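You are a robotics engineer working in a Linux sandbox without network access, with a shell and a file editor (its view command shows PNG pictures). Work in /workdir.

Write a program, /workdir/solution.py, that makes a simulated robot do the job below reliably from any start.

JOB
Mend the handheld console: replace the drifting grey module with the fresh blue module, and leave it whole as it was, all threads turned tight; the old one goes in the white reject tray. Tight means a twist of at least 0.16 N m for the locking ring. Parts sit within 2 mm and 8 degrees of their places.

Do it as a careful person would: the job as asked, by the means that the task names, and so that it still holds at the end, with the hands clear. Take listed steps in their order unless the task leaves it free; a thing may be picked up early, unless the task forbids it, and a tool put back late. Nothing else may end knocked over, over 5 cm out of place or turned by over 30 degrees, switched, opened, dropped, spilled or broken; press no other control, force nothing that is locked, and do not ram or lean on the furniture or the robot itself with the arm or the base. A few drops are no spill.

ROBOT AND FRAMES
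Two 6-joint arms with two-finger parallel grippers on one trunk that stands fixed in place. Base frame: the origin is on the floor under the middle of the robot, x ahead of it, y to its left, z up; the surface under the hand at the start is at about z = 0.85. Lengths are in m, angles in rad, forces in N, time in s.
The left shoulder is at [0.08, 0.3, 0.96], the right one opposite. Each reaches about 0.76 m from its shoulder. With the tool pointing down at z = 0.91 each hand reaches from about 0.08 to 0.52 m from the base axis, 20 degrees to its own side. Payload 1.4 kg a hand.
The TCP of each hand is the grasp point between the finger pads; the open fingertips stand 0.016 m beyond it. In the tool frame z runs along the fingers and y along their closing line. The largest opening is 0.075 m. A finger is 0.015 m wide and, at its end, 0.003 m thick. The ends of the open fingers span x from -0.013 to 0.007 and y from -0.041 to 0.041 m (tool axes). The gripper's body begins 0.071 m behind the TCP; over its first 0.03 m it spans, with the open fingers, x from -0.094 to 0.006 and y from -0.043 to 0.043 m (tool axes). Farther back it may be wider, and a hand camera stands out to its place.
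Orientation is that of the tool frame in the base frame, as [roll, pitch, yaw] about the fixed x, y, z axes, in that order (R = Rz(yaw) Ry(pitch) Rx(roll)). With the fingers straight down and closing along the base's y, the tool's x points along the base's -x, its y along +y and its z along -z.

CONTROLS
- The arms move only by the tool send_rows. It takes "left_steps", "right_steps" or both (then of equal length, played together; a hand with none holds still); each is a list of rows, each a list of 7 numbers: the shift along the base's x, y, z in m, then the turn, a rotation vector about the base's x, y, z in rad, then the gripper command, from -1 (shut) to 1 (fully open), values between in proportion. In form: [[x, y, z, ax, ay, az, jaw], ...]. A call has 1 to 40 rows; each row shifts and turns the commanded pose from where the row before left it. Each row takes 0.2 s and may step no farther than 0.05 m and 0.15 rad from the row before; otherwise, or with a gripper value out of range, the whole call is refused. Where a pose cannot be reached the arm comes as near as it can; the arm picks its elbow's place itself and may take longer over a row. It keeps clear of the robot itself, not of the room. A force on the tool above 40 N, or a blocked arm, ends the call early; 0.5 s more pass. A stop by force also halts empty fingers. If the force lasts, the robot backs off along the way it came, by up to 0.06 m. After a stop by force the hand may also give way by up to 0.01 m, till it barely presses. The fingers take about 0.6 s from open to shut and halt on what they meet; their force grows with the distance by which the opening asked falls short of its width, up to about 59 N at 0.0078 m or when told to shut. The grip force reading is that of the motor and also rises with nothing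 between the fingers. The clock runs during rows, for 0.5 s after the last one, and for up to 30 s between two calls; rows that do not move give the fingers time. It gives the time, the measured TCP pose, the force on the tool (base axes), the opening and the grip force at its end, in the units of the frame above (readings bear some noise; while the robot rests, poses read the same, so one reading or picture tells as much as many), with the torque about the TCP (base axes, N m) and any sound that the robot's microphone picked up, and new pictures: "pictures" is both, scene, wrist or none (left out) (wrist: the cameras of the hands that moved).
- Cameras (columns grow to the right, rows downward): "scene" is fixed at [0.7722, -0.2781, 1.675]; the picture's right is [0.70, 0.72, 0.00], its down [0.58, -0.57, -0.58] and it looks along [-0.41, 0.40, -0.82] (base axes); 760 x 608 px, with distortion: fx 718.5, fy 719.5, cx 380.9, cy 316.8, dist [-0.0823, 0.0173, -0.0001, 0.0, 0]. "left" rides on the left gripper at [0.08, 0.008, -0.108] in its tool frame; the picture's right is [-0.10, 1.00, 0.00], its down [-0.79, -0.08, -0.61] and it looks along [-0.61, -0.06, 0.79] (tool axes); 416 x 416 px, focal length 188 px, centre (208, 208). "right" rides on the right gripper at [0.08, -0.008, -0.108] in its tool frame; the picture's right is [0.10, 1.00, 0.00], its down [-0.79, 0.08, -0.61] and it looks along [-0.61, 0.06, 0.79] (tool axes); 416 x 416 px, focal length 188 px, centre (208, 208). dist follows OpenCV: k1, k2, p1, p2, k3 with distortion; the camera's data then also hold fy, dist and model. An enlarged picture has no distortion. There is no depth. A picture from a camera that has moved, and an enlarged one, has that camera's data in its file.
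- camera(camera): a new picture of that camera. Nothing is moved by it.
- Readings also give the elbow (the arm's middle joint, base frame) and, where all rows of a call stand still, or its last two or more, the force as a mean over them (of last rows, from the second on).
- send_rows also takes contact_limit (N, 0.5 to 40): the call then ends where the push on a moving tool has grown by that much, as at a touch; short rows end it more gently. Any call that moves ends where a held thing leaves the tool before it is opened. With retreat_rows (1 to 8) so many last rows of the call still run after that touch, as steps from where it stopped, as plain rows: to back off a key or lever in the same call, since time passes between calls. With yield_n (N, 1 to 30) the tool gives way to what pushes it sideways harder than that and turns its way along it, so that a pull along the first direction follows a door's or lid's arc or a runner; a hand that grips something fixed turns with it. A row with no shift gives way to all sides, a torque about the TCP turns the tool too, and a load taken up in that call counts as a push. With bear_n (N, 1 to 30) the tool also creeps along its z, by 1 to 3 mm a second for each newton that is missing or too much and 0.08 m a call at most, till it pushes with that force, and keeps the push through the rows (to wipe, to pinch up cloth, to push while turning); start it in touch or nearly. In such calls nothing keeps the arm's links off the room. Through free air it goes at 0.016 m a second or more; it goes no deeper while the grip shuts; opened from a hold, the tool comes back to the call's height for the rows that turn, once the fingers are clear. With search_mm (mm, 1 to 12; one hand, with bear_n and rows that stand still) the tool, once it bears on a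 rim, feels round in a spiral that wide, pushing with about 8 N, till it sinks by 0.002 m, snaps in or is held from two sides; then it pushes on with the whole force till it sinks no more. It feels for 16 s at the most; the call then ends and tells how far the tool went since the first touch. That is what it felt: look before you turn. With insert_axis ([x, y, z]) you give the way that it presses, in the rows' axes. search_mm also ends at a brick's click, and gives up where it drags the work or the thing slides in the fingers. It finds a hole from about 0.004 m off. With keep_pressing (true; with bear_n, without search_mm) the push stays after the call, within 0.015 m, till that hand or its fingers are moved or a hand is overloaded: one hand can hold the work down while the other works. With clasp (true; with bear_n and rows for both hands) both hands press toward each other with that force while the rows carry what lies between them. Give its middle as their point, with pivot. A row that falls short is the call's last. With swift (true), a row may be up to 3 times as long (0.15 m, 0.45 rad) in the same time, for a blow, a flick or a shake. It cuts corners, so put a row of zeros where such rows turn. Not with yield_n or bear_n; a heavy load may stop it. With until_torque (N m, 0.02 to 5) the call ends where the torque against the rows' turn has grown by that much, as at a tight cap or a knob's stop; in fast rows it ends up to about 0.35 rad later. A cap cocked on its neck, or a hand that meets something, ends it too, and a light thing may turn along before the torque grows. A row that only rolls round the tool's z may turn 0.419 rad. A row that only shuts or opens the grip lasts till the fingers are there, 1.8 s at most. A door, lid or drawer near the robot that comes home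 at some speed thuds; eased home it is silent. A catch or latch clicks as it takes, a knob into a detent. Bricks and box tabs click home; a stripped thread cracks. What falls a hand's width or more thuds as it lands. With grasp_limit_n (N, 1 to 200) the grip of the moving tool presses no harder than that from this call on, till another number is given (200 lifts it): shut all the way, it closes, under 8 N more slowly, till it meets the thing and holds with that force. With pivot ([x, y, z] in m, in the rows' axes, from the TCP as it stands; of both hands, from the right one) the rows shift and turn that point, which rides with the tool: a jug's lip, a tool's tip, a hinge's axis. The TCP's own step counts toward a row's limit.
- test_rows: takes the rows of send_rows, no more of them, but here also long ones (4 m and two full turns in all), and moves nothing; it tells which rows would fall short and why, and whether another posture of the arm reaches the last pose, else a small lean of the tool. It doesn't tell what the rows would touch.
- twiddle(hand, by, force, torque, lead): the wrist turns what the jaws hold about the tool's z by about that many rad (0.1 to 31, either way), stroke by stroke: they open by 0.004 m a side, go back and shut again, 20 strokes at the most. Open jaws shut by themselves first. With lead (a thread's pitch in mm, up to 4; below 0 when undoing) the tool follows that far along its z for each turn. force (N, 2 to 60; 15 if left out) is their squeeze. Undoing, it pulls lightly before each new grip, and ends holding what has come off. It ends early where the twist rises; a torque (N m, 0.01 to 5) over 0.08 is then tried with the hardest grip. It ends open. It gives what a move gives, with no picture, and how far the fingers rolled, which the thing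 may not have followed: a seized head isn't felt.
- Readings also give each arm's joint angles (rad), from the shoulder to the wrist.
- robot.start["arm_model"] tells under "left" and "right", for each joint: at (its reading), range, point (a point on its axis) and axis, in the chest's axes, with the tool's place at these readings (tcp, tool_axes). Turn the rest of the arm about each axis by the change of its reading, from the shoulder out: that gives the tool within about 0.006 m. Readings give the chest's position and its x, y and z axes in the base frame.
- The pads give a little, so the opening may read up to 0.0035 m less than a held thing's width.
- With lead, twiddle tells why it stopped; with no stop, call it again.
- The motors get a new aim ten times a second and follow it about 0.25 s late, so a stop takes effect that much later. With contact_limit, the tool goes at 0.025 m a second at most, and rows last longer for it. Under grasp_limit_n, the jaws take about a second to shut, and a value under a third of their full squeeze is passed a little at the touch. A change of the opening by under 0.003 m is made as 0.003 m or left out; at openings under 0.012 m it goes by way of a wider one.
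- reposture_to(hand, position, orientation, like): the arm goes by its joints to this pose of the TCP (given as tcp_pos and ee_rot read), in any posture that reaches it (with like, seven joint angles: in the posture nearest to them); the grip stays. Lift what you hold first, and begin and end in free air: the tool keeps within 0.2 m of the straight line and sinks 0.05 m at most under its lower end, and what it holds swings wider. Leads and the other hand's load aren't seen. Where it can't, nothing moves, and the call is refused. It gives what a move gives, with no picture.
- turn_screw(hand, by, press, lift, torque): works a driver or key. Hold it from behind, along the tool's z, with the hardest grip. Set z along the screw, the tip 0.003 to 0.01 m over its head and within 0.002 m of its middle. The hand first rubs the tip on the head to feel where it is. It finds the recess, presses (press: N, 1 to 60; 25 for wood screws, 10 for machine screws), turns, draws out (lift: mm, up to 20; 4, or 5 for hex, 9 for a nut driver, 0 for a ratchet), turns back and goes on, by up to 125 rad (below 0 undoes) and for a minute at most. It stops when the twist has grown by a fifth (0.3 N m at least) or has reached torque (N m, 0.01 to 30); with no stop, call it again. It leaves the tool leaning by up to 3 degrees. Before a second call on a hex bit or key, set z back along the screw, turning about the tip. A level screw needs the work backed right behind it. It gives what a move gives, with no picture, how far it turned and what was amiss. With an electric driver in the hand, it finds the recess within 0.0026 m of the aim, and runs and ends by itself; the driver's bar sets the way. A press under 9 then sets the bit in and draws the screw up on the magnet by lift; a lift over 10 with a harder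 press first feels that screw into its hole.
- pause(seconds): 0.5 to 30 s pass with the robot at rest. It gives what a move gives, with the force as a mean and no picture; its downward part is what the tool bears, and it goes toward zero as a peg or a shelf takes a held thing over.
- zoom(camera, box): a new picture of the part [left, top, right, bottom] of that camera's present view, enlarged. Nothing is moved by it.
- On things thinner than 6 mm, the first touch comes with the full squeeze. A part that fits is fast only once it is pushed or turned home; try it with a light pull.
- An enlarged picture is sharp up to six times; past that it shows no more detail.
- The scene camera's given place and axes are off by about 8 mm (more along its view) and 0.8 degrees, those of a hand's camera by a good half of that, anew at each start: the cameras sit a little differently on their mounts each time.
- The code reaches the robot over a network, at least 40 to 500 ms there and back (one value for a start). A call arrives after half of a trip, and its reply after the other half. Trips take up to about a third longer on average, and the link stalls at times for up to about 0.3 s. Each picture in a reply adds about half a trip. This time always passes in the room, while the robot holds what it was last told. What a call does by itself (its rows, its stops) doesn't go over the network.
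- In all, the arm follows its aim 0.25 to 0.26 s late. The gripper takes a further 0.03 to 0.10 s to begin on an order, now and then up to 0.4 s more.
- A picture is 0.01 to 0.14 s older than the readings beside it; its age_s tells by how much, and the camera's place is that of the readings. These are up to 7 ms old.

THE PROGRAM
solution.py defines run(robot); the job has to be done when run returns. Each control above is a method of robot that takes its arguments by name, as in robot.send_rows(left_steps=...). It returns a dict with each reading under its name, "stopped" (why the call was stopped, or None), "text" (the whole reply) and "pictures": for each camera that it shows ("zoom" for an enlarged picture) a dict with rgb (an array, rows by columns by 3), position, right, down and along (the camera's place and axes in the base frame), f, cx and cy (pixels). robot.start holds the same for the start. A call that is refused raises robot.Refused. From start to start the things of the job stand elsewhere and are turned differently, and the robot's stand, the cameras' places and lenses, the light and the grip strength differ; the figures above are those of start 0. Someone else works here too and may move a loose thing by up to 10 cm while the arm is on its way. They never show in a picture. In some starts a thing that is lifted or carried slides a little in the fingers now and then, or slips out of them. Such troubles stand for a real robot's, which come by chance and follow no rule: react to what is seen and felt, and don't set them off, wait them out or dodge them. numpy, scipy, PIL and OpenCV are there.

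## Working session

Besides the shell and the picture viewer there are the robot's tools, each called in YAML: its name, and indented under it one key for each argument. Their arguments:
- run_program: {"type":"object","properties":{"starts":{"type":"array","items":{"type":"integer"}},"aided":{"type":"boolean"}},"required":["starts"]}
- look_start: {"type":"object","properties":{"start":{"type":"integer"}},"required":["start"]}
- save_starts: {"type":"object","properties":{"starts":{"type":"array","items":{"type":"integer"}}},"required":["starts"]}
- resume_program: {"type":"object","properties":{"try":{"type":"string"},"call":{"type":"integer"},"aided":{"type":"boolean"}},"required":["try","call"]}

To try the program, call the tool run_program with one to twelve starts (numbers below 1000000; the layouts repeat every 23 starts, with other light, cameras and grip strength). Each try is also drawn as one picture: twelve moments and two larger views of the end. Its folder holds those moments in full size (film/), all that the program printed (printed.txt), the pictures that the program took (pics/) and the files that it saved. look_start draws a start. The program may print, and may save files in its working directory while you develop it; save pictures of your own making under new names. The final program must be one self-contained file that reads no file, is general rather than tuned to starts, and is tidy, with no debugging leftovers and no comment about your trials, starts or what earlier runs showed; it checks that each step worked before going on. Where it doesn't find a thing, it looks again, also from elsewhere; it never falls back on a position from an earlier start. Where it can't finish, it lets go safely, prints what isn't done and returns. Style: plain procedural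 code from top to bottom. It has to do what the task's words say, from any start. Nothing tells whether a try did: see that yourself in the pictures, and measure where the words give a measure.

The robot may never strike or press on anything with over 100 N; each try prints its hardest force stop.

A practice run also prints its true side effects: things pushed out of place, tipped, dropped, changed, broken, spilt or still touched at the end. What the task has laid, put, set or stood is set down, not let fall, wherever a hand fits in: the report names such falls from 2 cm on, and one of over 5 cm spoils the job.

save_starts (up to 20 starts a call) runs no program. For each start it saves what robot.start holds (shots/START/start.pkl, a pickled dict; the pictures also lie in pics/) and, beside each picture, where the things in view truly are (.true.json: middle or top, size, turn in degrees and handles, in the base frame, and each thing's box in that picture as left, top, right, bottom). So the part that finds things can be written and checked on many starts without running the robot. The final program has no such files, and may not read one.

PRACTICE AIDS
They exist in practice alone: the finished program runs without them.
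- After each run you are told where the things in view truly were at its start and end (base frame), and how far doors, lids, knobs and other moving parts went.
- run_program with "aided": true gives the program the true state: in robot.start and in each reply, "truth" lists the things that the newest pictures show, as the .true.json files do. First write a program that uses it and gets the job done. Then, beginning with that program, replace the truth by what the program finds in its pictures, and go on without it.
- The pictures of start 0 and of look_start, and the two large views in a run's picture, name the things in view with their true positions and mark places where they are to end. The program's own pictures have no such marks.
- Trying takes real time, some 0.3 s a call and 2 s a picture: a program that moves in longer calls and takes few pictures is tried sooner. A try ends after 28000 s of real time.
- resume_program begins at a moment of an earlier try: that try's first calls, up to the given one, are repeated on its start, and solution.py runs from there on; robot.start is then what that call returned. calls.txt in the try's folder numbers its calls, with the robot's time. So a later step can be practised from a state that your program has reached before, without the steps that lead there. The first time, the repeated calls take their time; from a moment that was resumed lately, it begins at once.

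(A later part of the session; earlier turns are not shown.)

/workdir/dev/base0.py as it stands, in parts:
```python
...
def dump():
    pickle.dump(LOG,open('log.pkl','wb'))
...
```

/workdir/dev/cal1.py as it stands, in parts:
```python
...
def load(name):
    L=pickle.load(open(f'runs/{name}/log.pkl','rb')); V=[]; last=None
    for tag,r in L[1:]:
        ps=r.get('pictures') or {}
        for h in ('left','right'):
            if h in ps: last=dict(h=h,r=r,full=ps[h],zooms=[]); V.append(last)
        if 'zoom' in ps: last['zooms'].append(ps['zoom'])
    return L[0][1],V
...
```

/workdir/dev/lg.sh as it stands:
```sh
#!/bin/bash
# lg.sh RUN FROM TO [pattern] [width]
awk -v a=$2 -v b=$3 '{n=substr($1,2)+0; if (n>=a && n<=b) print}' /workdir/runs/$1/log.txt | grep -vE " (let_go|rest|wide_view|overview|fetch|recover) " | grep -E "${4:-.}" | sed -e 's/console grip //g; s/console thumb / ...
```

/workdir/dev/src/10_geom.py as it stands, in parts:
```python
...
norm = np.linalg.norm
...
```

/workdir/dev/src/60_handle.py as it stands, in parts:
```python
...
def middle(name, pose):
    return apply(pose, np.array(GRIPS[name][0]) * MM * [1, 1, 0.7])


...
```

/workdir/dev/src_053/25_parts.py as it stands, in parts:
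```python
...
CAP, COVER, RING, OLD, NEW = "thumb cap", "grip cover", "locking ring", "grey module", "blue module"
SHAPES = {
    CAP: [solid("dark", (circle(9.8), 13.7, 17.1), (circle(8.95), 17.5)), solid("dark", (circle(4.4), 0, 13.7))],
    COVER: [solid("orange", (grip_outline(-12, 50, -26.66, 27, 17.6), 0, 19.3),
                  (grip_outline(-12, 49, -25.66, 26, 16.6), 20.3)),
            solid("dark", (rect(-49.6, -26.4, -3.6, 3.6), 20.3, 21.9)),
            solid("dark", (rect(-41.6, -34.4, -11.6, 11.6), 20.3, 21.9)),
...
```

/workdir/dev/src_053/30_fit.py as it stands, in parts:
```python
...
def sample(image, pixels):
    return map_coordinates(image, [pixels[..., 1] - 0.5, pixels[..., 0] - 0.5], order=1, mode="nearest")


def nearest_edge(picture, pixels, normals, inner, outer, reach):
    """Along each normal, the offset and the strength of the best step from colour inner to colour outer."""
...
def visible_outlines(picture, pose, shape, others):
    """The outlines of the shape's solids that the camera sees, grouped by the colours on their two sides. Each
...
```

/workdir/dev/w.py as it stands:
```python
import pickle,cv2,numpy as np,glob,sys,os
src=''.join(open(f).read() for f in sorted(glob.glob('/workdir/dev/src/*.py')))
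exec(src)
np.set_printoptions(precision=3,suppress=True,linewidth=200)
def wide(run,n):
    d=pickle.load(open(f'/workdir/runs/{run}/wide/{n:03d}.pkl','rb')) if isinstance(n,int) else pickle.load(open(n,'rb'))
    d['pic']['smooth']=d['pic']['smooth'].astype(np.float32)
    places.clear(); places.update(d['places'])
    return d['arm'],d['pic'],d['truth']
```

```bash
cd /workdir; for s in 42 0 7 4; do echo == $s; dev/lg.sh 056_start$s 0 200 "TOPPLED|TROUBLE|note_place|hints thumb|rec#.*thumbcap" 170 | head -34; done
```

```text
== 42
[49 118] TOPPLED cap [450, 435, 858] y-116.0 t64
[51 123] rec#16 thumbcap q=0.14 (480.6 391.5 850.0 | 0.0 -0.0 0.6) d(-12.9 10.6 -0.0 | 0.0 -0.0 -0.1)
[51 123] !! TROUBLE in locate : the thumb cap was not where it should be | blue module [406, 371, 861] y5.0 t0; cover [470, 161, 874] y-90.0 t0; cap [450, 435, 858] y-116
[56 133] hints thumb cap [[0.606, 0.22, 0.86], [0.592, 0.274, 0.86], [0.42, 0.338, 0.86], [0.444, 0.442, 0.86], [0.61, 0.452, 0.86]]
[57 133] rec#17 thumbcap q=0.39 (459.2 442.7 854.4 | 0.1 65.8 141.7) d(15.2 0.7 4.4 | -79.0 27.6 122.1)
[58 133] rec#18 thumbcap q=0.32 (422.4 313.4 854.0 | 0.1 66.0 94.6) d(2.4 -24.6 4.0 | -53.8 49.8 82.8)
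[59 133] rec#19 thumbcap q=0.30 (637.5 455.0 853.8 | 0.0 66.0 11.9) d(27.5 3.0 3.8 | -6.8 65.7 10.5)
[60 133] rec#20 thumbcap q=0.47 (634.5 272.8 853.9 | 0.0 66.0 180.0) d(42.5 -1.2 3.9 | -98.0 0.0 150.9)
[61 133] rec#21 thumbcap q=0.42 (642.7 202.2 853.8 | 0.0 66.1 -167.8) d(36.7 -17.8 3.8 | 92.5 9.8 -142.1)
[66 153] hints thumb cap [[0.328, -0.104, 0.86], [0.614, -0.04, 0.86], [0.61, 0.064, 0.86], [0.594, 0.248, 0.86]]
[67 153] rec#22 thumbcap q=0.43 (636.8 264.0 853.9 | 0.0 66.0 179.5) d(42.8 16.0 3.9 | -97.7 0.5 150.6)
[68 153] rec#23 thumbcap q=0.79 (625.1 34.8 854.0 | 0.0 66.0 167.4) d(15.1 -29.2 4.0 | -92.2 10.2 141.8)
[69 153] rec#24 thumbcap q=0.85 (653.1 -51.9 853.9 | 0.0 66.0 107.8) d(39.1 -11.9 3.9 | -61.1 44.5 94.2)
[70 153] rec#25 thumbcap q=0.34 (314.1 -121.7 853.9 | -0.0 66.1 35.8) d(-13.9 -17.7 3.9 | -20.6 63.9 31.7)
[72 161] hints thumb cap [[0.604, -0.046, 0.86], [0.608, -0.02, 0.86], [0.604, 0.072, 0.86], [0.466, 0.206, 0.86], [0.594, 0.228, 0.86], [0.588, 0.258, 0.86], [0.322, 0.3
[73 161] rec#26 thumbcap q=0.60 (457.8 441.1 854.5 | -0.1 65.9 147.2) d(13.8 3.1 4.5 | -82.0 24.0 126.5)
[74 161] rec#27 thumbcap q=0.17 (409.9 492.2 854.2 | 0.0 65.9 82.9) d(-10.1 -3.8 4.2 | -47.2 53.6 72.9)
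[75 161] rec#28 thumbcap q=0.47 (632.3 267.2 854.2 | -0.0 66.0 167.9) d(44.3 9.2 4.2 | -92.4 9.7 142.3)
[76 161] rec#29 thumbcap q=0.58 (308.6 374.2 854.0 | 0.0 66.1 -0.8) d(-13.4 16.2 4.0 | 0.5 66.1 -0.7)
[77 161] rec#30 thumbcap q=0.38 (449.5 215.8 854.0 | 0.1 65.3 -87.3) d(-16.5 9.8 4.0 | 49.4 51.6 -76.9)
[78 161] rec#31 thumbcap q=0.37 (643.5 196.2 854.1 | -0.0 66.0 -167.8) d(49.5 -31.8 4.1 | 92.3 9.9 -142.1)
[80 171] hints thumb cap [[0.616, -0.036, 0.86], [0.616, 0.058, 0.86], [0.614, 0.096, 0.86], [0.602, 0.254, 0.86]]
[81 171] rec#32 thumbcap q=0.49 (632.0 274.7 854.0 | -0.1 66.0 -131.2) d(30.0 20.7 4.0 | 73.7 33.5 -113.5)
[82 171] rec#33 thumbcap q=0.48 (647.4 82.6 854.2 | 0.0 66.0 144.0) d(33.4 -13.4 4.2 | -80.4 26.1 123.9)
[83 171] rec#34 thumbcap q=0.58 (661.5 73.5 854.2 | -0.1 66.0 -167.0) d(45.5 15.5 4.2 | 91.8 10.6 -141.5)
[84 171] rec#35 thumbcap q=0.55 (623.9 -6.1 854.0 | 0.0 66.0 -119.1) d(7.9 29.9 4.0 | 67.3 39.5 -103.6)
[86 179] hints thumb cap [[0.606, -0.074, 0.86]]
[87 179] rec#36 thumbcap q=0.68 (656.3 -49.5 854.2 | -0.1 66.0 168.3) d(50.3 24.5 4.2 | -92.6 9.4 142.5)
[90 188] hints thumb cap [[0.602, -0.134, 0.86], [0.612, -0.074, 0.86], [0.456, -0.044, 0.86], [0.486, -0.044, 0.86], [0.612, -0.038, 0.86], [0.608, 0.052, 0.86], [0.592,
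[91 188] rec#37 thumbcap q=0.36 (508.9 266.0 854.1 | -0.0 66.0 -48.1) d(-15.1 -4.0 4.1 | 27.6 61.9 -42.5)
[92 188] rec#38 thumbcap q=0.45 (623.9 265.2 853.9 | 0.0 66.0 -120.0) d(31.9 33.2 3.9 | 67.8 39.1 -104.4)
[93 188] rec#39 thumbcap q=0.53 (617.5 25.1 853.9 | -0.1 66.0 120.0) d(9.5 -26.9 3.9 | -67.8 39.1 104.4)
[94 188] rec#40 thumbcap q=0.41 (480.0 -55.2 854.1 | -0.2 65.3 89.5) d(-6.0 -11.2 4.1 | -50.6 50.9 78.9)
[95 188] rec#41 thumbcap q=0.35 (472.8 -17.8 853.9 | -0.2 66.0 169.6) d(16.8 26.2 3.9 | -93.3 8.2 143.5)
== 0
[49 104] TOPPLED cap [376, 317, 858] y-76.0 t64
[51 107] rec#16 thumbcap q=0.10 (423.5 331.0 850.0 | -0.0 -0.0 0.2) d(-12.0 9.9 -0.0 | -0.0 -0.0 0.3)
[51 107] !! TROUBLE in locate : the thumb cap was not where it should be | blue module [521, 292, 861] y77.0 t0; cover [420, 111, 874] y-90.0 t0; cap [376, 317, 858] y-76
[56 114] hints thumb cap [[0.54, 0.03, 0.86], [0.574, 0.052, 0.86], [0.554, 0.054, 0.86], [0.384, 0.152, 0.86], [0.544, 0.158, 0.86], [0.534, 0.208, 0.86], [0.36, 0.28, 0
[57 114] rec#17 thumbcap q=0.54 (363.8 316.9 854.6 | -0.0 65.9 23.6) d(-4.2 -9.1 4.6 | -13.6 64.9 20.9)
[58 114] rec#18 thumbcap q=0.30 (376.4 264.6 854.0 | -0.0 66.0 -179.4) d(16.4 -15.4 4.0 | 97.8 0.5 -150.5)
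[59 114] rec#19 thumbcap q=0.58 (601.4 350.0 854.0 | -0.0 66.0 107.9) d(27.4 -4.0 4.0 | -61.2 44.5 94.2)
[60 114] rec#20 thumbcap q=0.39 (571.4 206.6 854.1 | -0.0 66.0 179.8) d(37.4 -1.4 4.1 | -97.9 0.1 150.9)
[61 114] rec#21 thumbcap q=0.38 (601.7 396.5 853.9 | 0.0 66.0 -179.8) d(15.7 4.5 3.9 | 98.0 0.1 -150.8)
[62 114] rec#22 thumbcap q=0.37 (382.5 141.2 853.6 | -0.1 66.0 24.8) d(-1.5 -10.8 3.6 | -14.4 64.9 22.1)
[67 131] hints thumb cap [[0.592, -0.24, 0.86], [0.376, -0.122, 0.86], [0.276, -0.078, 0.86], [0.582, -0.044, 0.86], [0.55, -0.002, 0.86], [0.55, 0.03, 0.86], [0.594, 0.1
[68 131] rec#23 thumbcap q=0.45 (574.7 211.9 854.0 | 0.0 66.0 -144.4) d(32.7 17.9 4.0 | 80.6 25.9 -124.2)
[69 131] rec#24 thumbcap q=0.46 (579.1 203.8 853.9 | 0.0 66.0 -179.8) d(-12.9 -6.2 3.9 | 98.0 0.1 -150.8)
[70 131] rec#25 thumbcap q=0.46 (579.2 203.8 854.0 | 0.0 66.0 179.9) d(-14.8 13.8 4.0 | -98.0 0.1 150.9)
[71 131] rec#26 thumbcap q=0.60 (586.0 11.8 853.8 | 0.0 66.0 -11.7) d(36.0 -18.2 3.8 | 6.8 65.7 -10.4)
[72 131] rec#27 thumbcap q=0.59 (559.2 -17.8 854.3 | 0.1 66.1 -121.3) d(9.2 -15.8 4.3 | 68.6 38.5 -105.4)
[73 131] rec#28 thumbcap q=0.61 (559.9 -19.2 854.3 | -0.0 65.9 -130.2) d(-22.1 24.8 4.3 | 73.1 34.0 -112.8)
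[75 138] hints thumb cap [[0.578, -0.16, 0.86], [0.564, -0.108, 0.86], [0.542, -0.096, 0.86], [0.542, -0.072, 0.86], [0.544, 0.052, 0.86], [0.578, 0.13, 0.86], [0.41, 0.1
[76 138] rec#29 thumbcap q=0.58 (363.0 318.0 855.7 | 0.1 66.6 23.6) d(-5.0 -8.0 5.7 | -13.6 65.7 20.8)
[77 138] rec#30 thumbcap q=0.27 (376.0 271.7 854.0 | 0.0 66.0 -155.4) d(18.0 -8.3 4.0 | 86.2 18.8 -132.8)
[78 138] rec#31 thumbcap q=0.42 (572.9 204.0 853.8 | 0.0 66.0 168.2) d(40.9 -10.0 3.8 | -92.5 9.6 142.4)
[79 138] rec#32 thumbcap q=0.45 (572.6 209.4 853.8 | 0.0 66.0 -156.8) d(10.6 -20.6 3.8 | 86.9 17.8 -133.8)
[80 138] rec#33 thumbcap q=0.28 (430.9 162.3 854.0 | -0.0 65.9 -83.3) d(20.9 14.3 4.0 | 47.5 53.4 -73.2)
[81 138] rec#34 thumbcap q=0.31 (373.8 140.2 853.8 | -0.1 66.1 36.5) d(-10.2 -11.8 3.8 | -21.1 63.7 32.4)
[83 146] hints thumb cap [[0.592, -0.178, 0.86], [0.568, -0.13, 0.86], [0.55, -0.088, 0.86], [0.584, -0.044, 0.86], [0.552, 0.0, 0.86], [0.554, 0.042, 0.86], [0.554, 0.14
[84 146] rec#35 thumbcap q=0.43 (605.6 351.6 853.5 | 0.2 65.8 119.0) d(19.6 11.6 3.5 | -66.9 39.6 103.5)
[85 146] rec#36 thumbcap q=0.37 (575.1 200.3 854.1 | 0.0 66.1 167.3) d(-6.9 -9.7 4.1 | -92.2 10.3 141.7)
[86 146] rec#37 thumbcap q=0.45 (612.2 382.5 854.0 | -0.0 66.0 120.3) d(4.2 -7.5 4.0 | -68.0 39.0 104.6)
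[87 146] rec#38 thumbcap q=0.34 (588.3 127.5 854.1 | -0.0 66.0 167.8) d(34.3 -18.5 4.1 | -92.3 9.9 142.2)
[88 146] rec#39 thumbcap q=0.30 (576.0 183.7 853.9 | 0.0 66.1 -144.6) d(-10.0 23.7 3.9 | 80.8 25.8 -124.3)
[89 146] rec#40 thumbcap q=0.45 (577.1 17.2 854.2 | -0.0 66.0 119.7) d(23.1 -24.8 4.2 | -67.6 39.2 104.1)
[91 153] hints thumb cap [[0.586, -0.208, 0.86], [0.538, -0.194, 0.86], [0.546, -0.126, 0.86], [0.548, -0.096, 0.86], [0.578, -0.05, 0.86], [0.56, -0.046, 0.86], [0.548, 
[92 153] rec#41 thumbcap q=0.40 (576.1 208.0 853.8 | -0.0 66.0 -156.0) d(40.1 22.0 3.8 | 86.5 18.4 -133.2)
[93 153] rec#42 thumbcap q=0.73 (601.4 261.3 854.2 | -0.0 66.0 -48.0) d(33.4 49.3 4.2 | 27.5 61.9 -42.4)
== 7
[49 118] TOPPLED cap [478, 296, 858] y-75.0 t64
[51 122] rec#16 thumbcap q=0.10 (498.5 340.2 850.1 | 0.0 0.0 -0.9) d(-8.6 14.4 0.1 | 0.0 0.0 -0.1)
[51 122] !! TROUBLE in locate : the thumb cap was not where it should be | blue module [461, 326, 861] y-71.0 t0; cover [470, 111, 874] y-90.0 t0; cap [478, 296, 858] y-7
[56 132] hints thumb cap [[0.608, 0.052, 0.86], [0.6, 0.162, 0.86], [0.59, 0.204, 0.86], [0.476, 0.3, 0.86]]
[57 132] rec#17 thumbcap q=0.71 (484.3 302.4 855.4 | -0.1 65.2 -119.3) d(8.3 2.4 5.4 | 66.5 39.1 -104.1)
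[58 132] rec#18 thumbcap q=0.39 (629.6 206.0 853.9 | -0.0 66.0 179.9) d(39.6 2.0 3.9 | -98.0 0.1 150.9)
[59 132] rec#19 thumbcap q=0.39 (637.5 133.5 854.2 | -0.0 66.0 -179.3) d(37.5 -28.5 4.2 | 97.8 0.6 -150.4)
[60 132] rec#20 thumbcap q=0.57 (632.6 0.3 854.1 | -0.1 66.2 96.5) d(24.6 -51.7 4.1 | -55.1 49.1 84.5)
[65 150] hints thumb cap [[0.32, -0.114, 0.86], [0.288, -0.088, 0.86], [0.608, 0.002, 0.86], [0.596, 0.184, 0.86], [0.474, 0.292, 0.86]]
[66 150] rec#21 thumbcap q=0.51 (495.5 283.8 854.5 | -0.0 65.9 -179.0) d(21.5 -8.2 4.5 | 97.4 0.9 -150.3)
[67 150] rec#22 thumbcap q=0.41 (638.8 195.2 854.0 | 0.0 66.0 168.0) d(42.8 11.2 4.0 | -92.4 9.8 142.3)
[68 150] rec#23 thumbcap q=0.68 (649.1 6.6 854.2 | -0.0 66.0 -12.1) d(41.1 4.6 4.2 | 7.0 65.8 -10.8)
[69 150] rec#24 thumbcap q=0.46 (289.1 -82.7 854.0 | -0.0 66.0 -83.1) d(1.1 5.3 4.0 | 47.4 53.5 -73.0)
[70 150] rec#25 thumbcap q=0.31 (315.5 -131.2 854.1 | 0.0 66.0 35.6) d(-4.5 -17.2 4.1 | -20.5 63.7 31.6)
[72 160] hints thumb cap [[0.59, -0.152, 0.86], [0.59, -0.104, 0.86], [0.594, -0.08, 0.86], [0.594, 0.012, 0.86], [0.6, 0.046, 0.86], [0.438, 0.146, 0.86], [0.614, 0.224,
[73 160] rec#26 thumbcap q=0.74 (484.4 301.2 854.3 | 0.0 65.7 -120.2) d(10.4 3.2 4.3 | 67.5 38.8 -104.6)
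[74 160] rec#27 thumbcap q=0.26 (404.1 428.1 854.2 | -0.0 66.0 83.4) d(-21.9 -5.9 4.2 | -47.6 53.4 73.3)
[75 160] rec#28 thumbcap q=0.47 (626.5 192.0 854.0 | 0.0 66.0 143.8) d(12.5 -32.0 4.0 | -80.3 26.3 123.6)
[76 160] rec#29 thumbcap q=0.37 (436.8 135.7 853.8 | -0.0 66.0 24.6) d(-1.2 -10.3 3.8 | -14.2 65.0 21.8)
[77 160] rec#30 thumbcap q=0.67 (643.3 1.5 854.1 | -0.0 66.0 131.9) d(43.3 -44.5 4.1 | -74.1 33.1 114.1)
[78 160] rec#31 thumbcap q=0.67 (641.2 -0.4 854.1 | -0.0 66.0 120.2) d(47.2 -12.4 4.1 | -67.9 39.0 104.5)
[80 170] hints thumb cap [[0.604, -0.11, 0.86], [0.608, -0.006, 0.86], [0.606, 0.026, 0.86], [0.602, 0.188, 0.86]]
[81 170] rec#32 thumbcap q=0.48 (634.7 197.7 854.1 | -0.0 66.0 -179.8) d(32.7 9.7 4.1 | 97.9 0.2 -150.8)
[82 170] rec#33 thumbcap q=0.72 (649.5 -6.4 853.9 | -0.0 66.0 131.7) d(43.5 -32.4 3.9 | -74.0 33.2 114.0)
[83 170] rec#34 thumbcap q=0.69 (630.6 -43.9 854.0 | 0.1 65.9 46.6) d(22.6 -37.9 4.0 | -26.7 62.1 41.2)
[84 170] rec#35 thumbcap q=0.42 (626.3 -91.2 853.9 | -0.1 65.9 -130.1) d(22.3 18.8 3.9 | 73.0 34.0 -112.7)
[86 178] hints thumb cap [[0.606, -0.102, 0.86], [0.606, -0.012, 0.86], [0.482, 0.272, 0.86], [0.488, 0.302, 0.86], [0.608, 0.382, 0.86]]
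[87 178] rec#36 thumbcap q=0.86 (486.5 300.0 853.7 | 0.0 66.0 -109.0) d(-1.5 -2.0 3.7 | 61.8 44.0 -95.1)
[87 178] note_place thumb cap (486.5 300.0 853.7 | 0.0 66.0 -109.0) | cap [478, 296, 858] y-75.0 t64; used thumb cap [828, -60, 859] y-90.0 t0(old)
[91 190] rec#37 thumbcap q=0.46 (484.9 301.0 854.4 | 0.4 65.7 -116.8) d(-1.7 1.0 0.7 | -0.3 -0.0 -8.2)
[91 190] !! TROUBLE in locate : the thumb cap was not where it should be | blue module [461, 326, 861] y-71.0 t0; cover [470, 111, 874] y-90.0 t0; cap [478, 296, 858] y-7
[98 206] hints thumb cap [[0.618, -0.114, 0.86], [0.594, 0.014, 0.86], [0.598, 0.044, 0.86], [0.44, 0.146, 0.86], [0.598, 0.154, 0.86], [0.588, 0.204, 0.86], [0.614, 0.22
[99 206] rec#38 thumbcap q=0.66 (485.0 301.9 854.6 | -0.0 65.6 -119.4) d(9.0 1.9 4.6 | 67.0 39.2 -104.0)
[100 206] rec#39 thumbcap q=0.37 (421.6 248.8 854.0 | 0.0 65.9 94.8) d(3.6 -25.2 4.0 | -53.9 49.6 83.1)
== 4
[49 98] TOPPLED cap [516, 422, 858] y-103.0 t64
[51 101] rec#16 thumbcap q=0.55 (499.7 422.6 848.9 | 0.1 -0.1 -1.5) d(16.9 5.1 -1.1 | 0.1 -0.1 -0.9)
[51 101] !! TROUBLE in locate : the thumb cap was not where it should be | blue module [559, 213, 861] y93.0 t0; cover [470, 211, 874] y-90.0 t0; cap [516, 422, 858] y-10
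[56 110] hints thumb cap [[0.592, 0.086, 0.86], [0.586, 0.11, 0.86], [0.6, 0.144, 0.86], [0.456, 0.244, 0.86], [0.596, 0.25, 0.86], [0.582, 0.3, 0.86], [0.408, 0.376, 0.8
[57 110] rec#17 thumbcap q=0.77 (517.2 421.1 854.7 | 0.0 65.8 166.3) d(11.2 -2.9 4.7 | -91.3 11.0 141.2)
[58 110] rec#18 thumbcap q=0.36 (421.0 363.5 853.9 | -0.1 66.0 -176.6) d(13.0 -12.5 3.9 | 96.4 3.0 -148.5)
[59 110] rec#19 thumbcap q=0.46 (621.8 300.5 854.0 | -0.0 66.0 156.1) d(39.8 0.5 4.0 | -86.6 18.3 133.3)
[60 110] rec#20 thumbcap q=0.29 (430.3 237.7 854.2 | 0.0 65.7 22.4) d(-25.7 -6.3 4.2 | -12.8 64.8 19.9)
[61 110] rec#21 thumbcap q=0.41 (628.6 223.9 853.8 | 0.0 66.0 144.6) d(32.6 -26.1 3.8 | -80.7 25.8 124.3)
[62 110] rec#22 thumbcap q=0.62 (420.3 660.8 854.0 | -0.0 65.9 -47.3) d(-11.7 16.8 4.0 | 27.1 62.0 -41.8)
[67 126] hints thumb cap [[0.416, -0.266, 0.86], [0.308, -0.096, 0.86], [0.596, -0.002, 0.86], [0.594, 0.09, 0.86], [0.582, 0.282, 0.86]]
[68 126] rec#23 thumbcap q=0.42 (624.9 296.9 853.9 | 0.0 66.0 180.0) d(42.9 14.9 3.9 | -98.0 0.0 151.0)
[69 126] rec#24 thumbcap q=0.69 (605.4 75.4 854.1 | -0.0 65.9 -132.1) d(11.4 -14.6 4.1 | 74.1 33.0 -114.3)
[70 126] rec#25 thumbcap q=0.64 (606.1 27.1 854.1 | 0.0 65.7 -143.7) d(10.1 29.1 4.1 | 80.0 26.2 -123.7)
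[71 126] rec#26 thumbcap q=0.37 (294.8 -113.6 853.9 | 0.0 66.1 34.5) d(-13.2 -17.6 3.9 | -19.8 64.0 30.5)
[72 126] rec#27 thumbcap q=0.24 (408.0 -274.3 853.7 | -0.0 66.1 96.3) d(-8.0 -8.3 3.7 | -54.9 49.1 84.3)
[74 133] hints thumb cap [[0.616, -0.03, 0.86], [0.59, -0.02, 0.86], [0.59, 0.006, 0.86], [0.588, 0.104, 0.86], [0.588, 0.248, 0.86], [0.61, 0.32, 0.86], [0.504, 0.414, 0
[75 133] rec#28 thumbcap q=0.73 (515.5 416.8 854.3 | -0.0 65.6 156.7) d(11.5 2.8 4.3 | -86.4 17.8 134.1)
[76 133] rec#29 thumbcap q=0.47 (621.1 297.5 853.9 | -0.0 66.0 156.2) d(11.1 -22.5 3.9 | -86.6 18.3 133.4)
[77 133] rec#30 thumbcap q=0.43 (630.7 232.8 854.0 | 0.0 66.0 -155.7) d(42.7 -15.2 4.0 | 86.4 18.6 -133.0)
[78 133] rec#31 thumbcap q=0.62 (599.7 83.0 854.1 | -0.0 66.0 -119.4) d(11.7 -21.0 4.1 | 67.4 39.5 -103.8)
[79 133] rec#32 thumbcap q=0.53 (600.4 32.0 854.1 | 0.0 65.9 -144.8) d(10.4 26.0 4.1 | 80.7 25.6 -124.6)
[80 133] rec#33 thumbcap q=0.47 (613.3 -13.4 853.9 | -0.0 65.9 -83.4) d(23.3 6.6 3.9 | 47.5 53.4 -73.3)
[82 139] hints thumb cap [[0.598, -0.006, 0.86], [0.598, 0.09, 0.86], [0.598, 0.126, 0.86], [0.59, 0.292, 0.86]]
[83 139] rec#34 thumbcap q=0.51 (619.8 306.9 853.8 | -0.0 66.0 -131.6) d(29.8 14.9 3.8 | 73.9 33.3 -113.8)
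[84 139] rec#35 thumbcap q=0.46 (632.4 118.6 854.1 | 0.0 66.0 156.0) d(34.4 -7.4 4.1 | -86.5 18.4 133.3)
[85 139] rec#36 thumbcap q=0.57 (616.6 71.3 854.3 | -0.1 66.0 -119.2) d(18.6 -18.7 4.3 | 67.2 39.6 -103.6)
[86 139] rec#37 thumbcap q=0.54 (615.2 7.1 853.8 | 0.0 66.0 131.5) d(17.2 13.1 3.8 | -73.9 33.3 113.8)
[88 144] hints thumb cap [[0.602, -0.122, 0.86], [0.578, -0.106, 0.86], [0.59, -0.012, 0.86], [0.576, 0.23, 0.86], [0.614, 0.308, 0.86], [0.498, 0.406, 0.86]]
[89 144] rec#38 thumbcap q=0.83 (512.4 413.4 854.2 | -0.1 65.5 158.6) d(14.4 7.4 4.2 | -87.3 16.4 135.6)
[89 144] note_place thumb cap (512.4 413.4 854.2 | -0.1 65.5 158.6) | cap [516, 422, 858] y-103.0 t64; used thumb cap [828, 40, 859] y-90.0 t0(old)
[93 152] rec#39 thumbcap q=0.70 (519.3 415.9 854.0 | -0.1 65.6 158.3) d(6.9 2.5 -0.2 | -0.0 -0.0 -0.3)
[93 152] note_place thumb cap (519.3 415.9 854.0 | -0.1 65.6 158.3) | cap [516, 422, 858] y-103.0 t64; used thumb cap [828, 40, 859] y-90.0 t0(old)
[101 170] !! TROUBLE in set_down : something was in the way of the thumb cap | blue module [559, 213, 861] y93.0 t0(old); cover [470, 211, 874] y-90.0 t0(old); cap [473, 
```

```bash
cd /workdir; cat > /tmp/m.py <<'E'
import cv2,numpy as np,sys
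items=[a.split(':') for a in sys.argv[1:]]
ims=[cv2.resize(cv2.imread(f'/workdir/runs/{r}/fits/{int(i):03d}.jpg'),(400,400)) for r,i in items]
cols=min(4,len(ims))
while len(ims)%cols: ims.append(ims[0]*0)
cv2.imwrite('/tmp/p.png',np.vstack([np.hstack(ims[i:i+cols]) for i in range(0,len(ims),cols)]))
E
python3 /tmp/m.py 056_start42:17 056_start42:26 056_start42:24 056_start0:17 056_start0:29 056_start7:17 056_start7:36 056_start7:37 056_start4:17 056_start4:38 056_start4:39 056_start7:33
```

```text
(no output)
```

View /tmp/p.png

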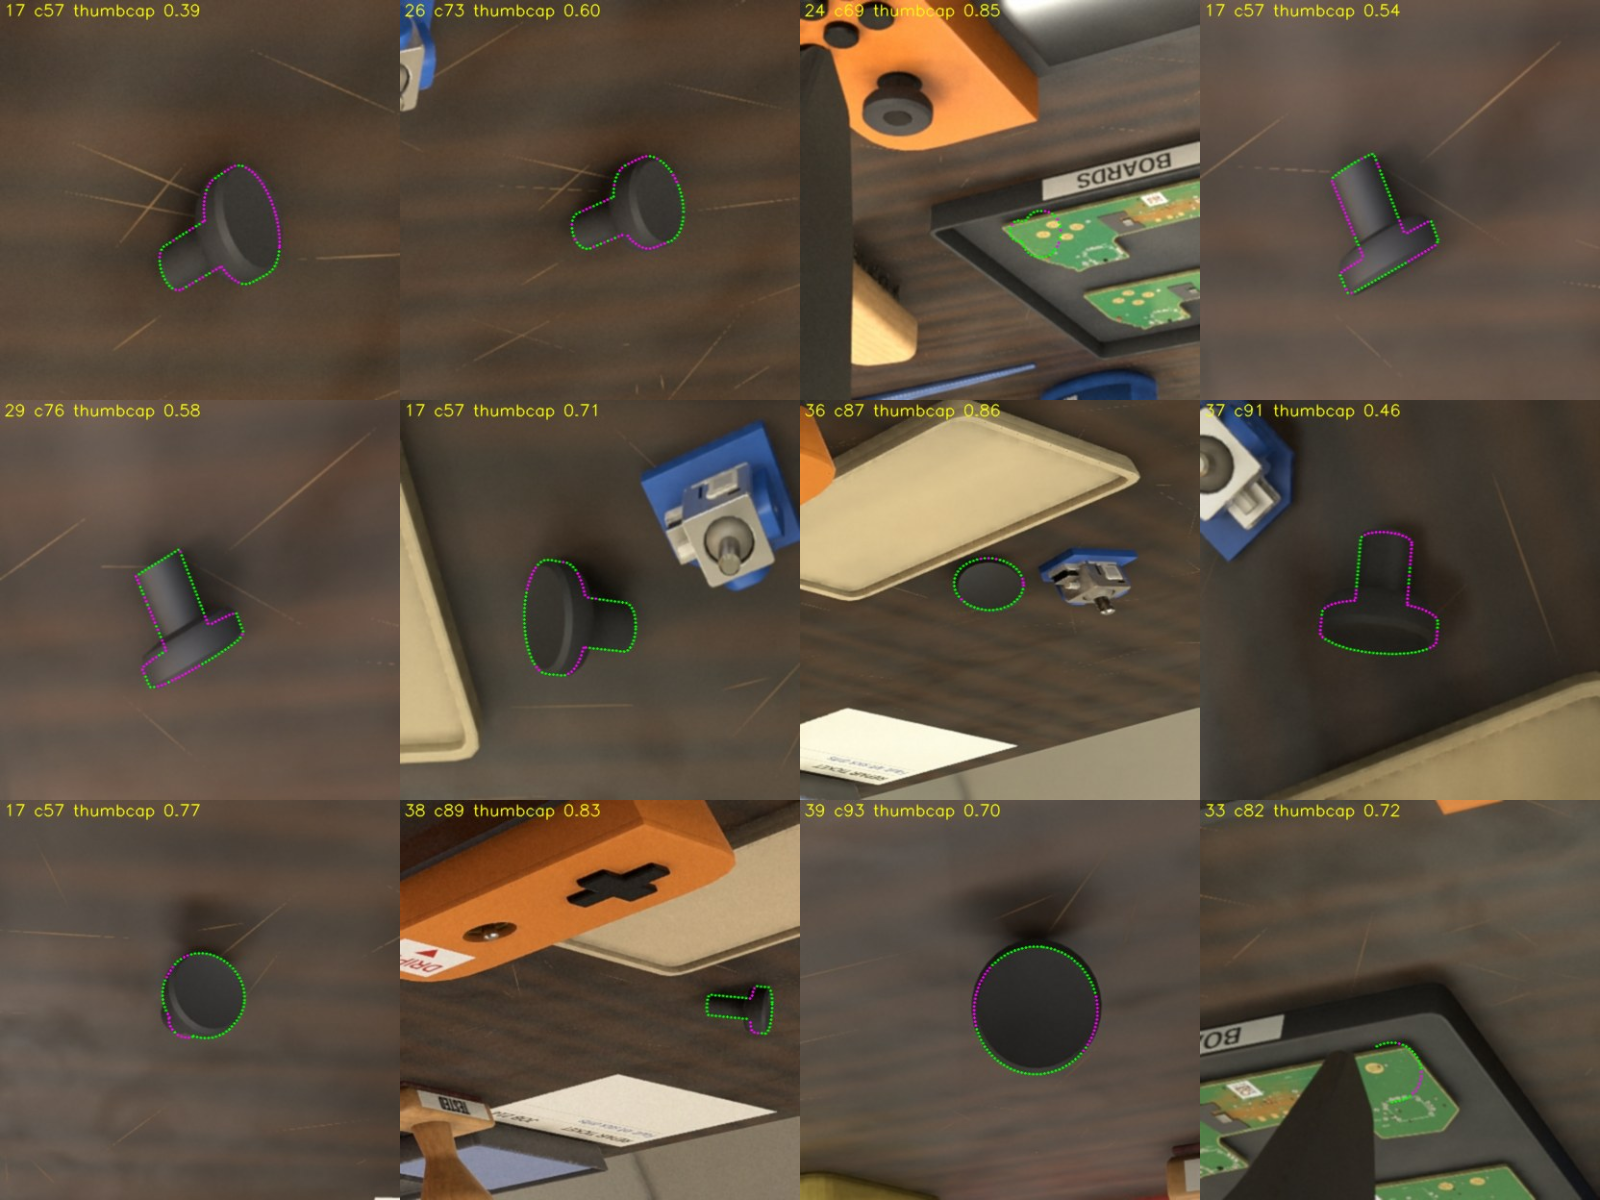

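```bash
cd /workdir; cat > /tmp/q.py <<'E'
exec(open('/workdir/dev/w.py').read())
truth={'42':(450,435),'0':(376,317),'7':(478,296),'4':(516,422)}
rows=[]
for s,xy in truth.items():
    for f in sorted(glob.glob(f'/workdir/runs/056_start{s}/fits/*.pkl'))[15:140]:
        d=pickle.load(open(f,'rb'))
        if d['shape']!='thumbcap': continue
        n=int(f[-7:-4])
        if s=='4' and n>39: continue
        p=d['pic']; p['smooth']=p['smooth'].astype(np.float32)
        T=d['T']; mid=middle(CAP,T)
        true=norm(mid[:2]*1e3-xy)<20
        out=[]
        for inner,outer,r in visible_outlines(p,T,SHAPES[CAP],d['others']):
            o,st=nearest_edge(p,r[:,4:6],r[:,6:8],inner,outer,2.0)
            ins=np.stack([sample(p['smooth'][...,c],r[:,4:6]-4*r[:,6:8]) for c in range(3)],-1)
            out.append(np.c_[o,st,ins])
        if not out: continue
        out=np.vstack(out)
        rows.append((s,n,true,d['q'],out))
pickle.dump(rows,open('/tmp/q.pkl','wb'))
for s,n,true,q,o in rows:
    if true or q>0.6:
        m=np.abs(o[:,0])<1.5
        rgb=o[:,2:5]
        print(s,n,'T' if true else ' ','%.2f'%q,len(o),' '.join('%.2f'%(m&(o[:,1]>t)).mean() for t in (0.02,0.03,0.04,0.05,0.07)),np.median(rgb,0).round(),np.percentile(rgb.max(1),90).round(), np.percentile(np.ptp(rgb,axis=1)/(rgb.mean(1)+20),90).round(2))
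E
python3 /tmp/q.py | sort -k3,3 -r | awk 'NR<=95'
```

```text
7 84 T 0.44 58 0.53 0.48 0.45 0.45 0.45 [62. 49. 35.] 72.0 0.44
7 65 T 0.99 108 1.00 0.99 0.99 0.99 0.99 [30. 29. 25.] 54.0 0.16
7 64 T 0.87 77 0.86 0.84 0.84 0.84 0.84 [49. 49. 44.] 61.0 0.14
7 63 T 0.72 102 0.76 0.76 0.75 0.75 0.72 [42. 39. 34.] 45.0 0.2
7 62 T 0.86 50 0.92 0.92 0.92 0.92 0.86 [54. 51. 45.] 59.0 0.18
7 50 T 0.73 70 0.76 0.76 0.74 0.73 0.71 [44. 42. 37.] 58.0 0.16
7 44 T 0.62 91 0.78 0.74 0.70 0.68 0.60 [57. 54. 47.] 66.0 0.16
7 38 T 0.66 87 0.79 0.78 0.77 0.72 0.66 [49. 48. 43.] 61.0 0.15
7 37 T 0.46 110 0.69 0.65 0.60 0.54 0.46 [35. 34. 29.] 40.0 0.15
7 36 T 0.86 50 0.90 0.90 0.90 0.90 0.86 [51. 48. 42.] 55.0 0.16
7 26 T 0.74 69 0.83 0.81 0.81 0.80 0.74 [39. 37. 33.] 52.0 0.16
7 21 T 0.51 92 0.70 0.64 0.58 0.52 0.50 [46. 42. 35.] 54.0 0.24
7 17 T 0.71 100 0.83 0.81 0.79 0.74 0.71 [50. 49. 44.] 59.0 0.14
7 137 T 0.66 36 0.69 0.69 0.69 0.69 0.64 [34. 55. 94.] 116.0 0.8
7 119 T 0.45 56 0.50 0.46 0.43 0.43 0.43 [60. 48. 34.] 70.0 0.44
42 90 T 0.36 119 0.58 0.52 0.47 0.43 0.36 [62. 59. 54.] 73.0 0.16
42 71 T 0.58 89 0.72 0.65 0.64 0.62 0.58 [63. 60. 54.] 78.0 0.21
42 62 T 0.69 86 0.88 0.88 0.84 0.79 0.69 [61. 58. 53.] 73.0 0.14
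42 61 T 0.37 113 0.72 0.65 0.55 0.50 0.37 [46. 43. 36.] 59.0 0.24
42 60 T 0.82 44 0.89 0.89 0.89 0.89 0.80 [49. 48. 44.] 68.0 0.14
42 43 T 0.35 115 0.56 0.43 0.37 0.37 0.35 [75. 60. 43.] 85.0 0.43
42 26 T 0.60 88 0.74 0.73 0.69 0.68 0.58 [57. 54. 49.] 72.0 0.17
42 17 T 0.39 107 0.65 0.62 0.57 0.54 0.41 [59. 57. 52.] 71.0 0.14
42 134 T 0.38 112 0.63 0.47 0.40 0.39 0.37 [76. 61. 44.] 86.0 0.44
42 115 T 0.55 89 0.73 0.69 0.63 0.61 0.54 [54. 51. 46.] 66.0 0.21
42 105 T 0.66 86 0.83 0.83 0.83 0.79 0.66 [56. 52. 48.] 65.0 0.14
42 104 T 0.41 113 0.68 0.62 0.54 0.48 0.42 [50. 45. 39.] 64.0 0.25
42 103 T 0.84 43 0.88 0.88 0.88 0.88 0.84 [49. 48. 43.] 67.0 0.16
4 39 T 0.70 103 0.70 0.69 0.69 0.69 0.69 [49. 48. 46.] 61.0 0.09
4 38 T 0.83 53 0.87 0.87 0.87 0.87 0.83 [46. 42. 38.] 59.0 0.2
4 28 T 0.73 63 0.86 0.86 0.86 0.83 0.73 [57. 56. 54.] 68.0 0.14
4 17 T 0.77 71 0.77 0.77 0.77 0.77 0.77 [59. 58. 56.] 67.0 0.1
4 16 T 0.55 97 0.63 0.61 0.58 0.56 0.55 [51. 46. 44.] 66.0 0.29
0 85 T 0.55 110 0.85 0.82 0.79 0.74 0.55 [76. 71. 69.] 92.0 0.12
0 73 T 0.74 90 0.82 0.82 0.79 0.79 0.74 [64. 62. 62.] 98.0 0.13
0 72 T 0.28 110 0.53 0.46 0.38 0.35 0.29 [55. 50. 49.] 90.0 0.13
0 71 T 0.84 55 0.85 0.85 0.85 0.85 0.82 [49. 49. 47.] 104.0 0.1
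0 65 T 0.76 96 0.82 0.80 0.80 0.78 0.76 [53. 52. 53.] 95.0 0.15
0 29 T 0.58 110 0.85 0.80 0.76 0.69 0.59 [72. 69. 67.] 89.0 0.12
0 17 T 0.54 110 0.75 0.71 0.65 0.62 0.54 [76. 72. 69.] 91.0 0.12
0 129 T 0.72 87 0.80 0.78 0.76 0.72 0.72 [66. 63. 64.] 100.0 0.12
0 128 T 0.33 110 0.52 0.45 0.42 0.36 0.33 [51. 46. 45.] 82.0 0.13
0 127 T 0.89 56 0.95 0.95 0.95 0.95 0.89 [46. 44. 42.] 98.0 0.11
0 121 T 0.76 94 0.80 0.78 0.78 0.74 0.72 [50. 48. 48.] 90.0 0.15
7 138   1.00 15 1.00 1.00 1.00 1.00 1.00 [49. 47. 42.] 50.0 0.13
7 105   0.90 50 0.94 0.94 0.94 0.92 0.90 [57. 54. 48.] 68.0 0.15
7 121   0.86 14 0.86 0.86 0.86 0.86 0.86 [29. 24. 19.] 35.0 0.27
42 24   0.85 40 0.90 0.90 0.88 0.82 0.82 [111. 163.  97.] 169.0 0.47
7 103   0.79 33 0.76 0.76 0.76 0.73 0.73 [ 53.  87. 120.] 151.0 0.81
42 23   0.79 43 0.74 0.74 0.74 0.74 0.74 [68. 61. 51.] 187.0 0.28
42 54   0.76 21 0.90 0.90 0.90 0.81 0.76 [31. 26. 22.] 34.0 0.27
7 87   0.75 65 0.91 0.89 0.82 0.82 0.77 [42. 40. 36.] 61.0 0.17
0 42   0.73 16 0.75 0.75 0.69 0.69 0.69 [133. 158. 134.] 165.0 0.34
7 93   0.72 65 0.78 0.72 0.72 0.71 0.68 [40. 39. 34.] 59.0 0.18
7 33   0.72 29 0.76 0.76 0.72 0.72 0.72 [ 82. 127.  74.] 144.0 0.47
7 122   0.72 65 0.91 0.88 0.86 0.82 0.72 [37. 35. 32.] 56.0 0.17
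0 46   0.72 53 0.72 0.70 0.70 0.70 0.70 [96. 96. 98.] 233.0 0.11
0 45   0.72 53 0.74 0.72 0.68 0.68 0.66 [ 97.  99. 101.] 232.0 0.12
7 107   0.71 91 0.87 0.86 0.82 0.76 0.71 [47. 47. 42.] 64.0 0.15
42 48   0.71 69 0.78 0.75 0.72 0.71 0.70 [133. 151.  89.] 221.0 0.58
7 95   0.70 66 0.80 0.79 0.77 0.76 0.71 [36. 34. 30.] 52.0 0.17
7 58   0.70 30 0.70 0.70 0.70 0.70 0.70 [ 90. 139.  81.] 152.0 0.47
7 53   0.70 44 0.73 0.73 0.73 0.70 0.70 [ 74. 122.  78.] 129.0 0.49
7 130   0.70 67 0.76 0.75 0.73 0.73 0.67 [42. 41. 36.] 61.0 0.16
42 126   0.70 46 0.70 0.70 0.70 0.70 0.67 [80. 77. 68.] 190.0 0.21
0 102   0.70 53 0.74 0.74 0.74 0.72 0.70 [90. 92. 92.] 210.0 0.12
7 77   0.69 88 0.86 0.84 0.81 0.76 0.69 [48. 47. 43.] 69.0 0.14
7 76   0.69 89 0.89 0.84 0.80 0.72 0.69 [46. 45. 41.] 66.0 0.15
7 71   0.69 86 0.90 0.88 0.84 0.76 0.69 [45. 45. 40.] 66.0 0.15
7 34   0.69 43 0.72 0.65 0.65 0.63 0.63 [ 93. 125.  73.] 155.0 0.69
7 140   0.69 93 0.85 0.82 0.80 0.72 0.69 [47. 46. 42.] 62.0 0.15
7 101   0.69 35 0.69 0.69 0.69 0.69 0.69 [ 82. 124.  72.] 133.0 0.47
4 24   0.69 48 0.71 0.69 0.69 0.69 0.69 [80. 77. 72.] 166.0 0.23
7 46   0.68 38 0.74 0.71 0.71 0.71 0.68 [ 90. 132.  79.] 151.0 0.46
7 23   0.68 41 0.71 0.71 0.68 0.68 0.68 [ 83. 121.  72.] 123.0 0.45
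42 57   0.68 40 0.80 0.80 0.75 0.70 0.68 [157. 160. 129.] 198.0 0.36
42 55   0.68 34 0.85 0.74 0.68 0.65 0.65 [134. 178. 115.] 191.0 0.4
42 36   0.68 38 0.84 0.84 0.74 0.74 0.68 [102. 153.  97.] 159.0 0.43
42 111   0.68 41 0.76 0.71 0.71 0.71 0.71 [109. 155.  96.] 178.0 0.43
0 60   0.68 59 0.80 0.78 0.69 0.69 0.68 [70. 72. 75.] 221.0 0.31
7 75   0.67 67 0.75 0.70 0.69 0.67 0.67 [ 94. 132.  79.] 139.0 0.47
7 59   0.67 60 0.73 0.70 0.67 0.67 0.67 [75. 73. 65.] 187.0 0.25
7 31   0.67 43 0.67 0.65 0.65 0.65 0.65 [ 82. 132.  84.] 137.0 0.49
7 30   0.67 43 0.74 0.72 0.67 0.67 0.65 [ 77. 125.  80.] 133.0 0.49
0 61   0.67 61 0.75 0.74 0.70 0.70 0.67 [86. 82. 85.] 172.0 0.14
0 125   0.67 39 0.69 0.69 0.69 0.67 0.64 [134. 186. 121.] 190.0 0.4
7 54   0.66 44 0.73 0.68 0.66 0.66 0.66 [ 72. 119.  76.] 124.0 0.49
7 47   0.66 41 0.68 0.68 0.68 0.68 0.66 [ 80. 118.  70.] 121.0 0.45
7 128   0.66 67 0.79 0.76 0.70 0.67 0.66 [35. 34. 30.] 53.0 0.17
42 69   0.66 47 0.74 0.72 0.70 0.68 0.64 [115. 108.  92.] 194.0 0.3
42 68   0.66 41 0.76 0.68 0.68 0.68 0.66 [108. 156.  97.] 180.0 0.43
42 53   0.66 52 0.73 0.73 0.73 0.69 0.67 [77. 75. 57.] 177.0 0.28
42 135   0.66 38 0.76 0.71 0.68 0.66 0.66 [ 69. 105. 143.] 174.0 0.77
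42 113   0.66 44 0.73 0.68 0.66 0.66 0.66 [66. 62. 54.] 174.0 0.31
42 112   0.66 47 0.68 0.68 0.66 0.66 0.64 [77. 74. 68.] 186.0 0.28
```

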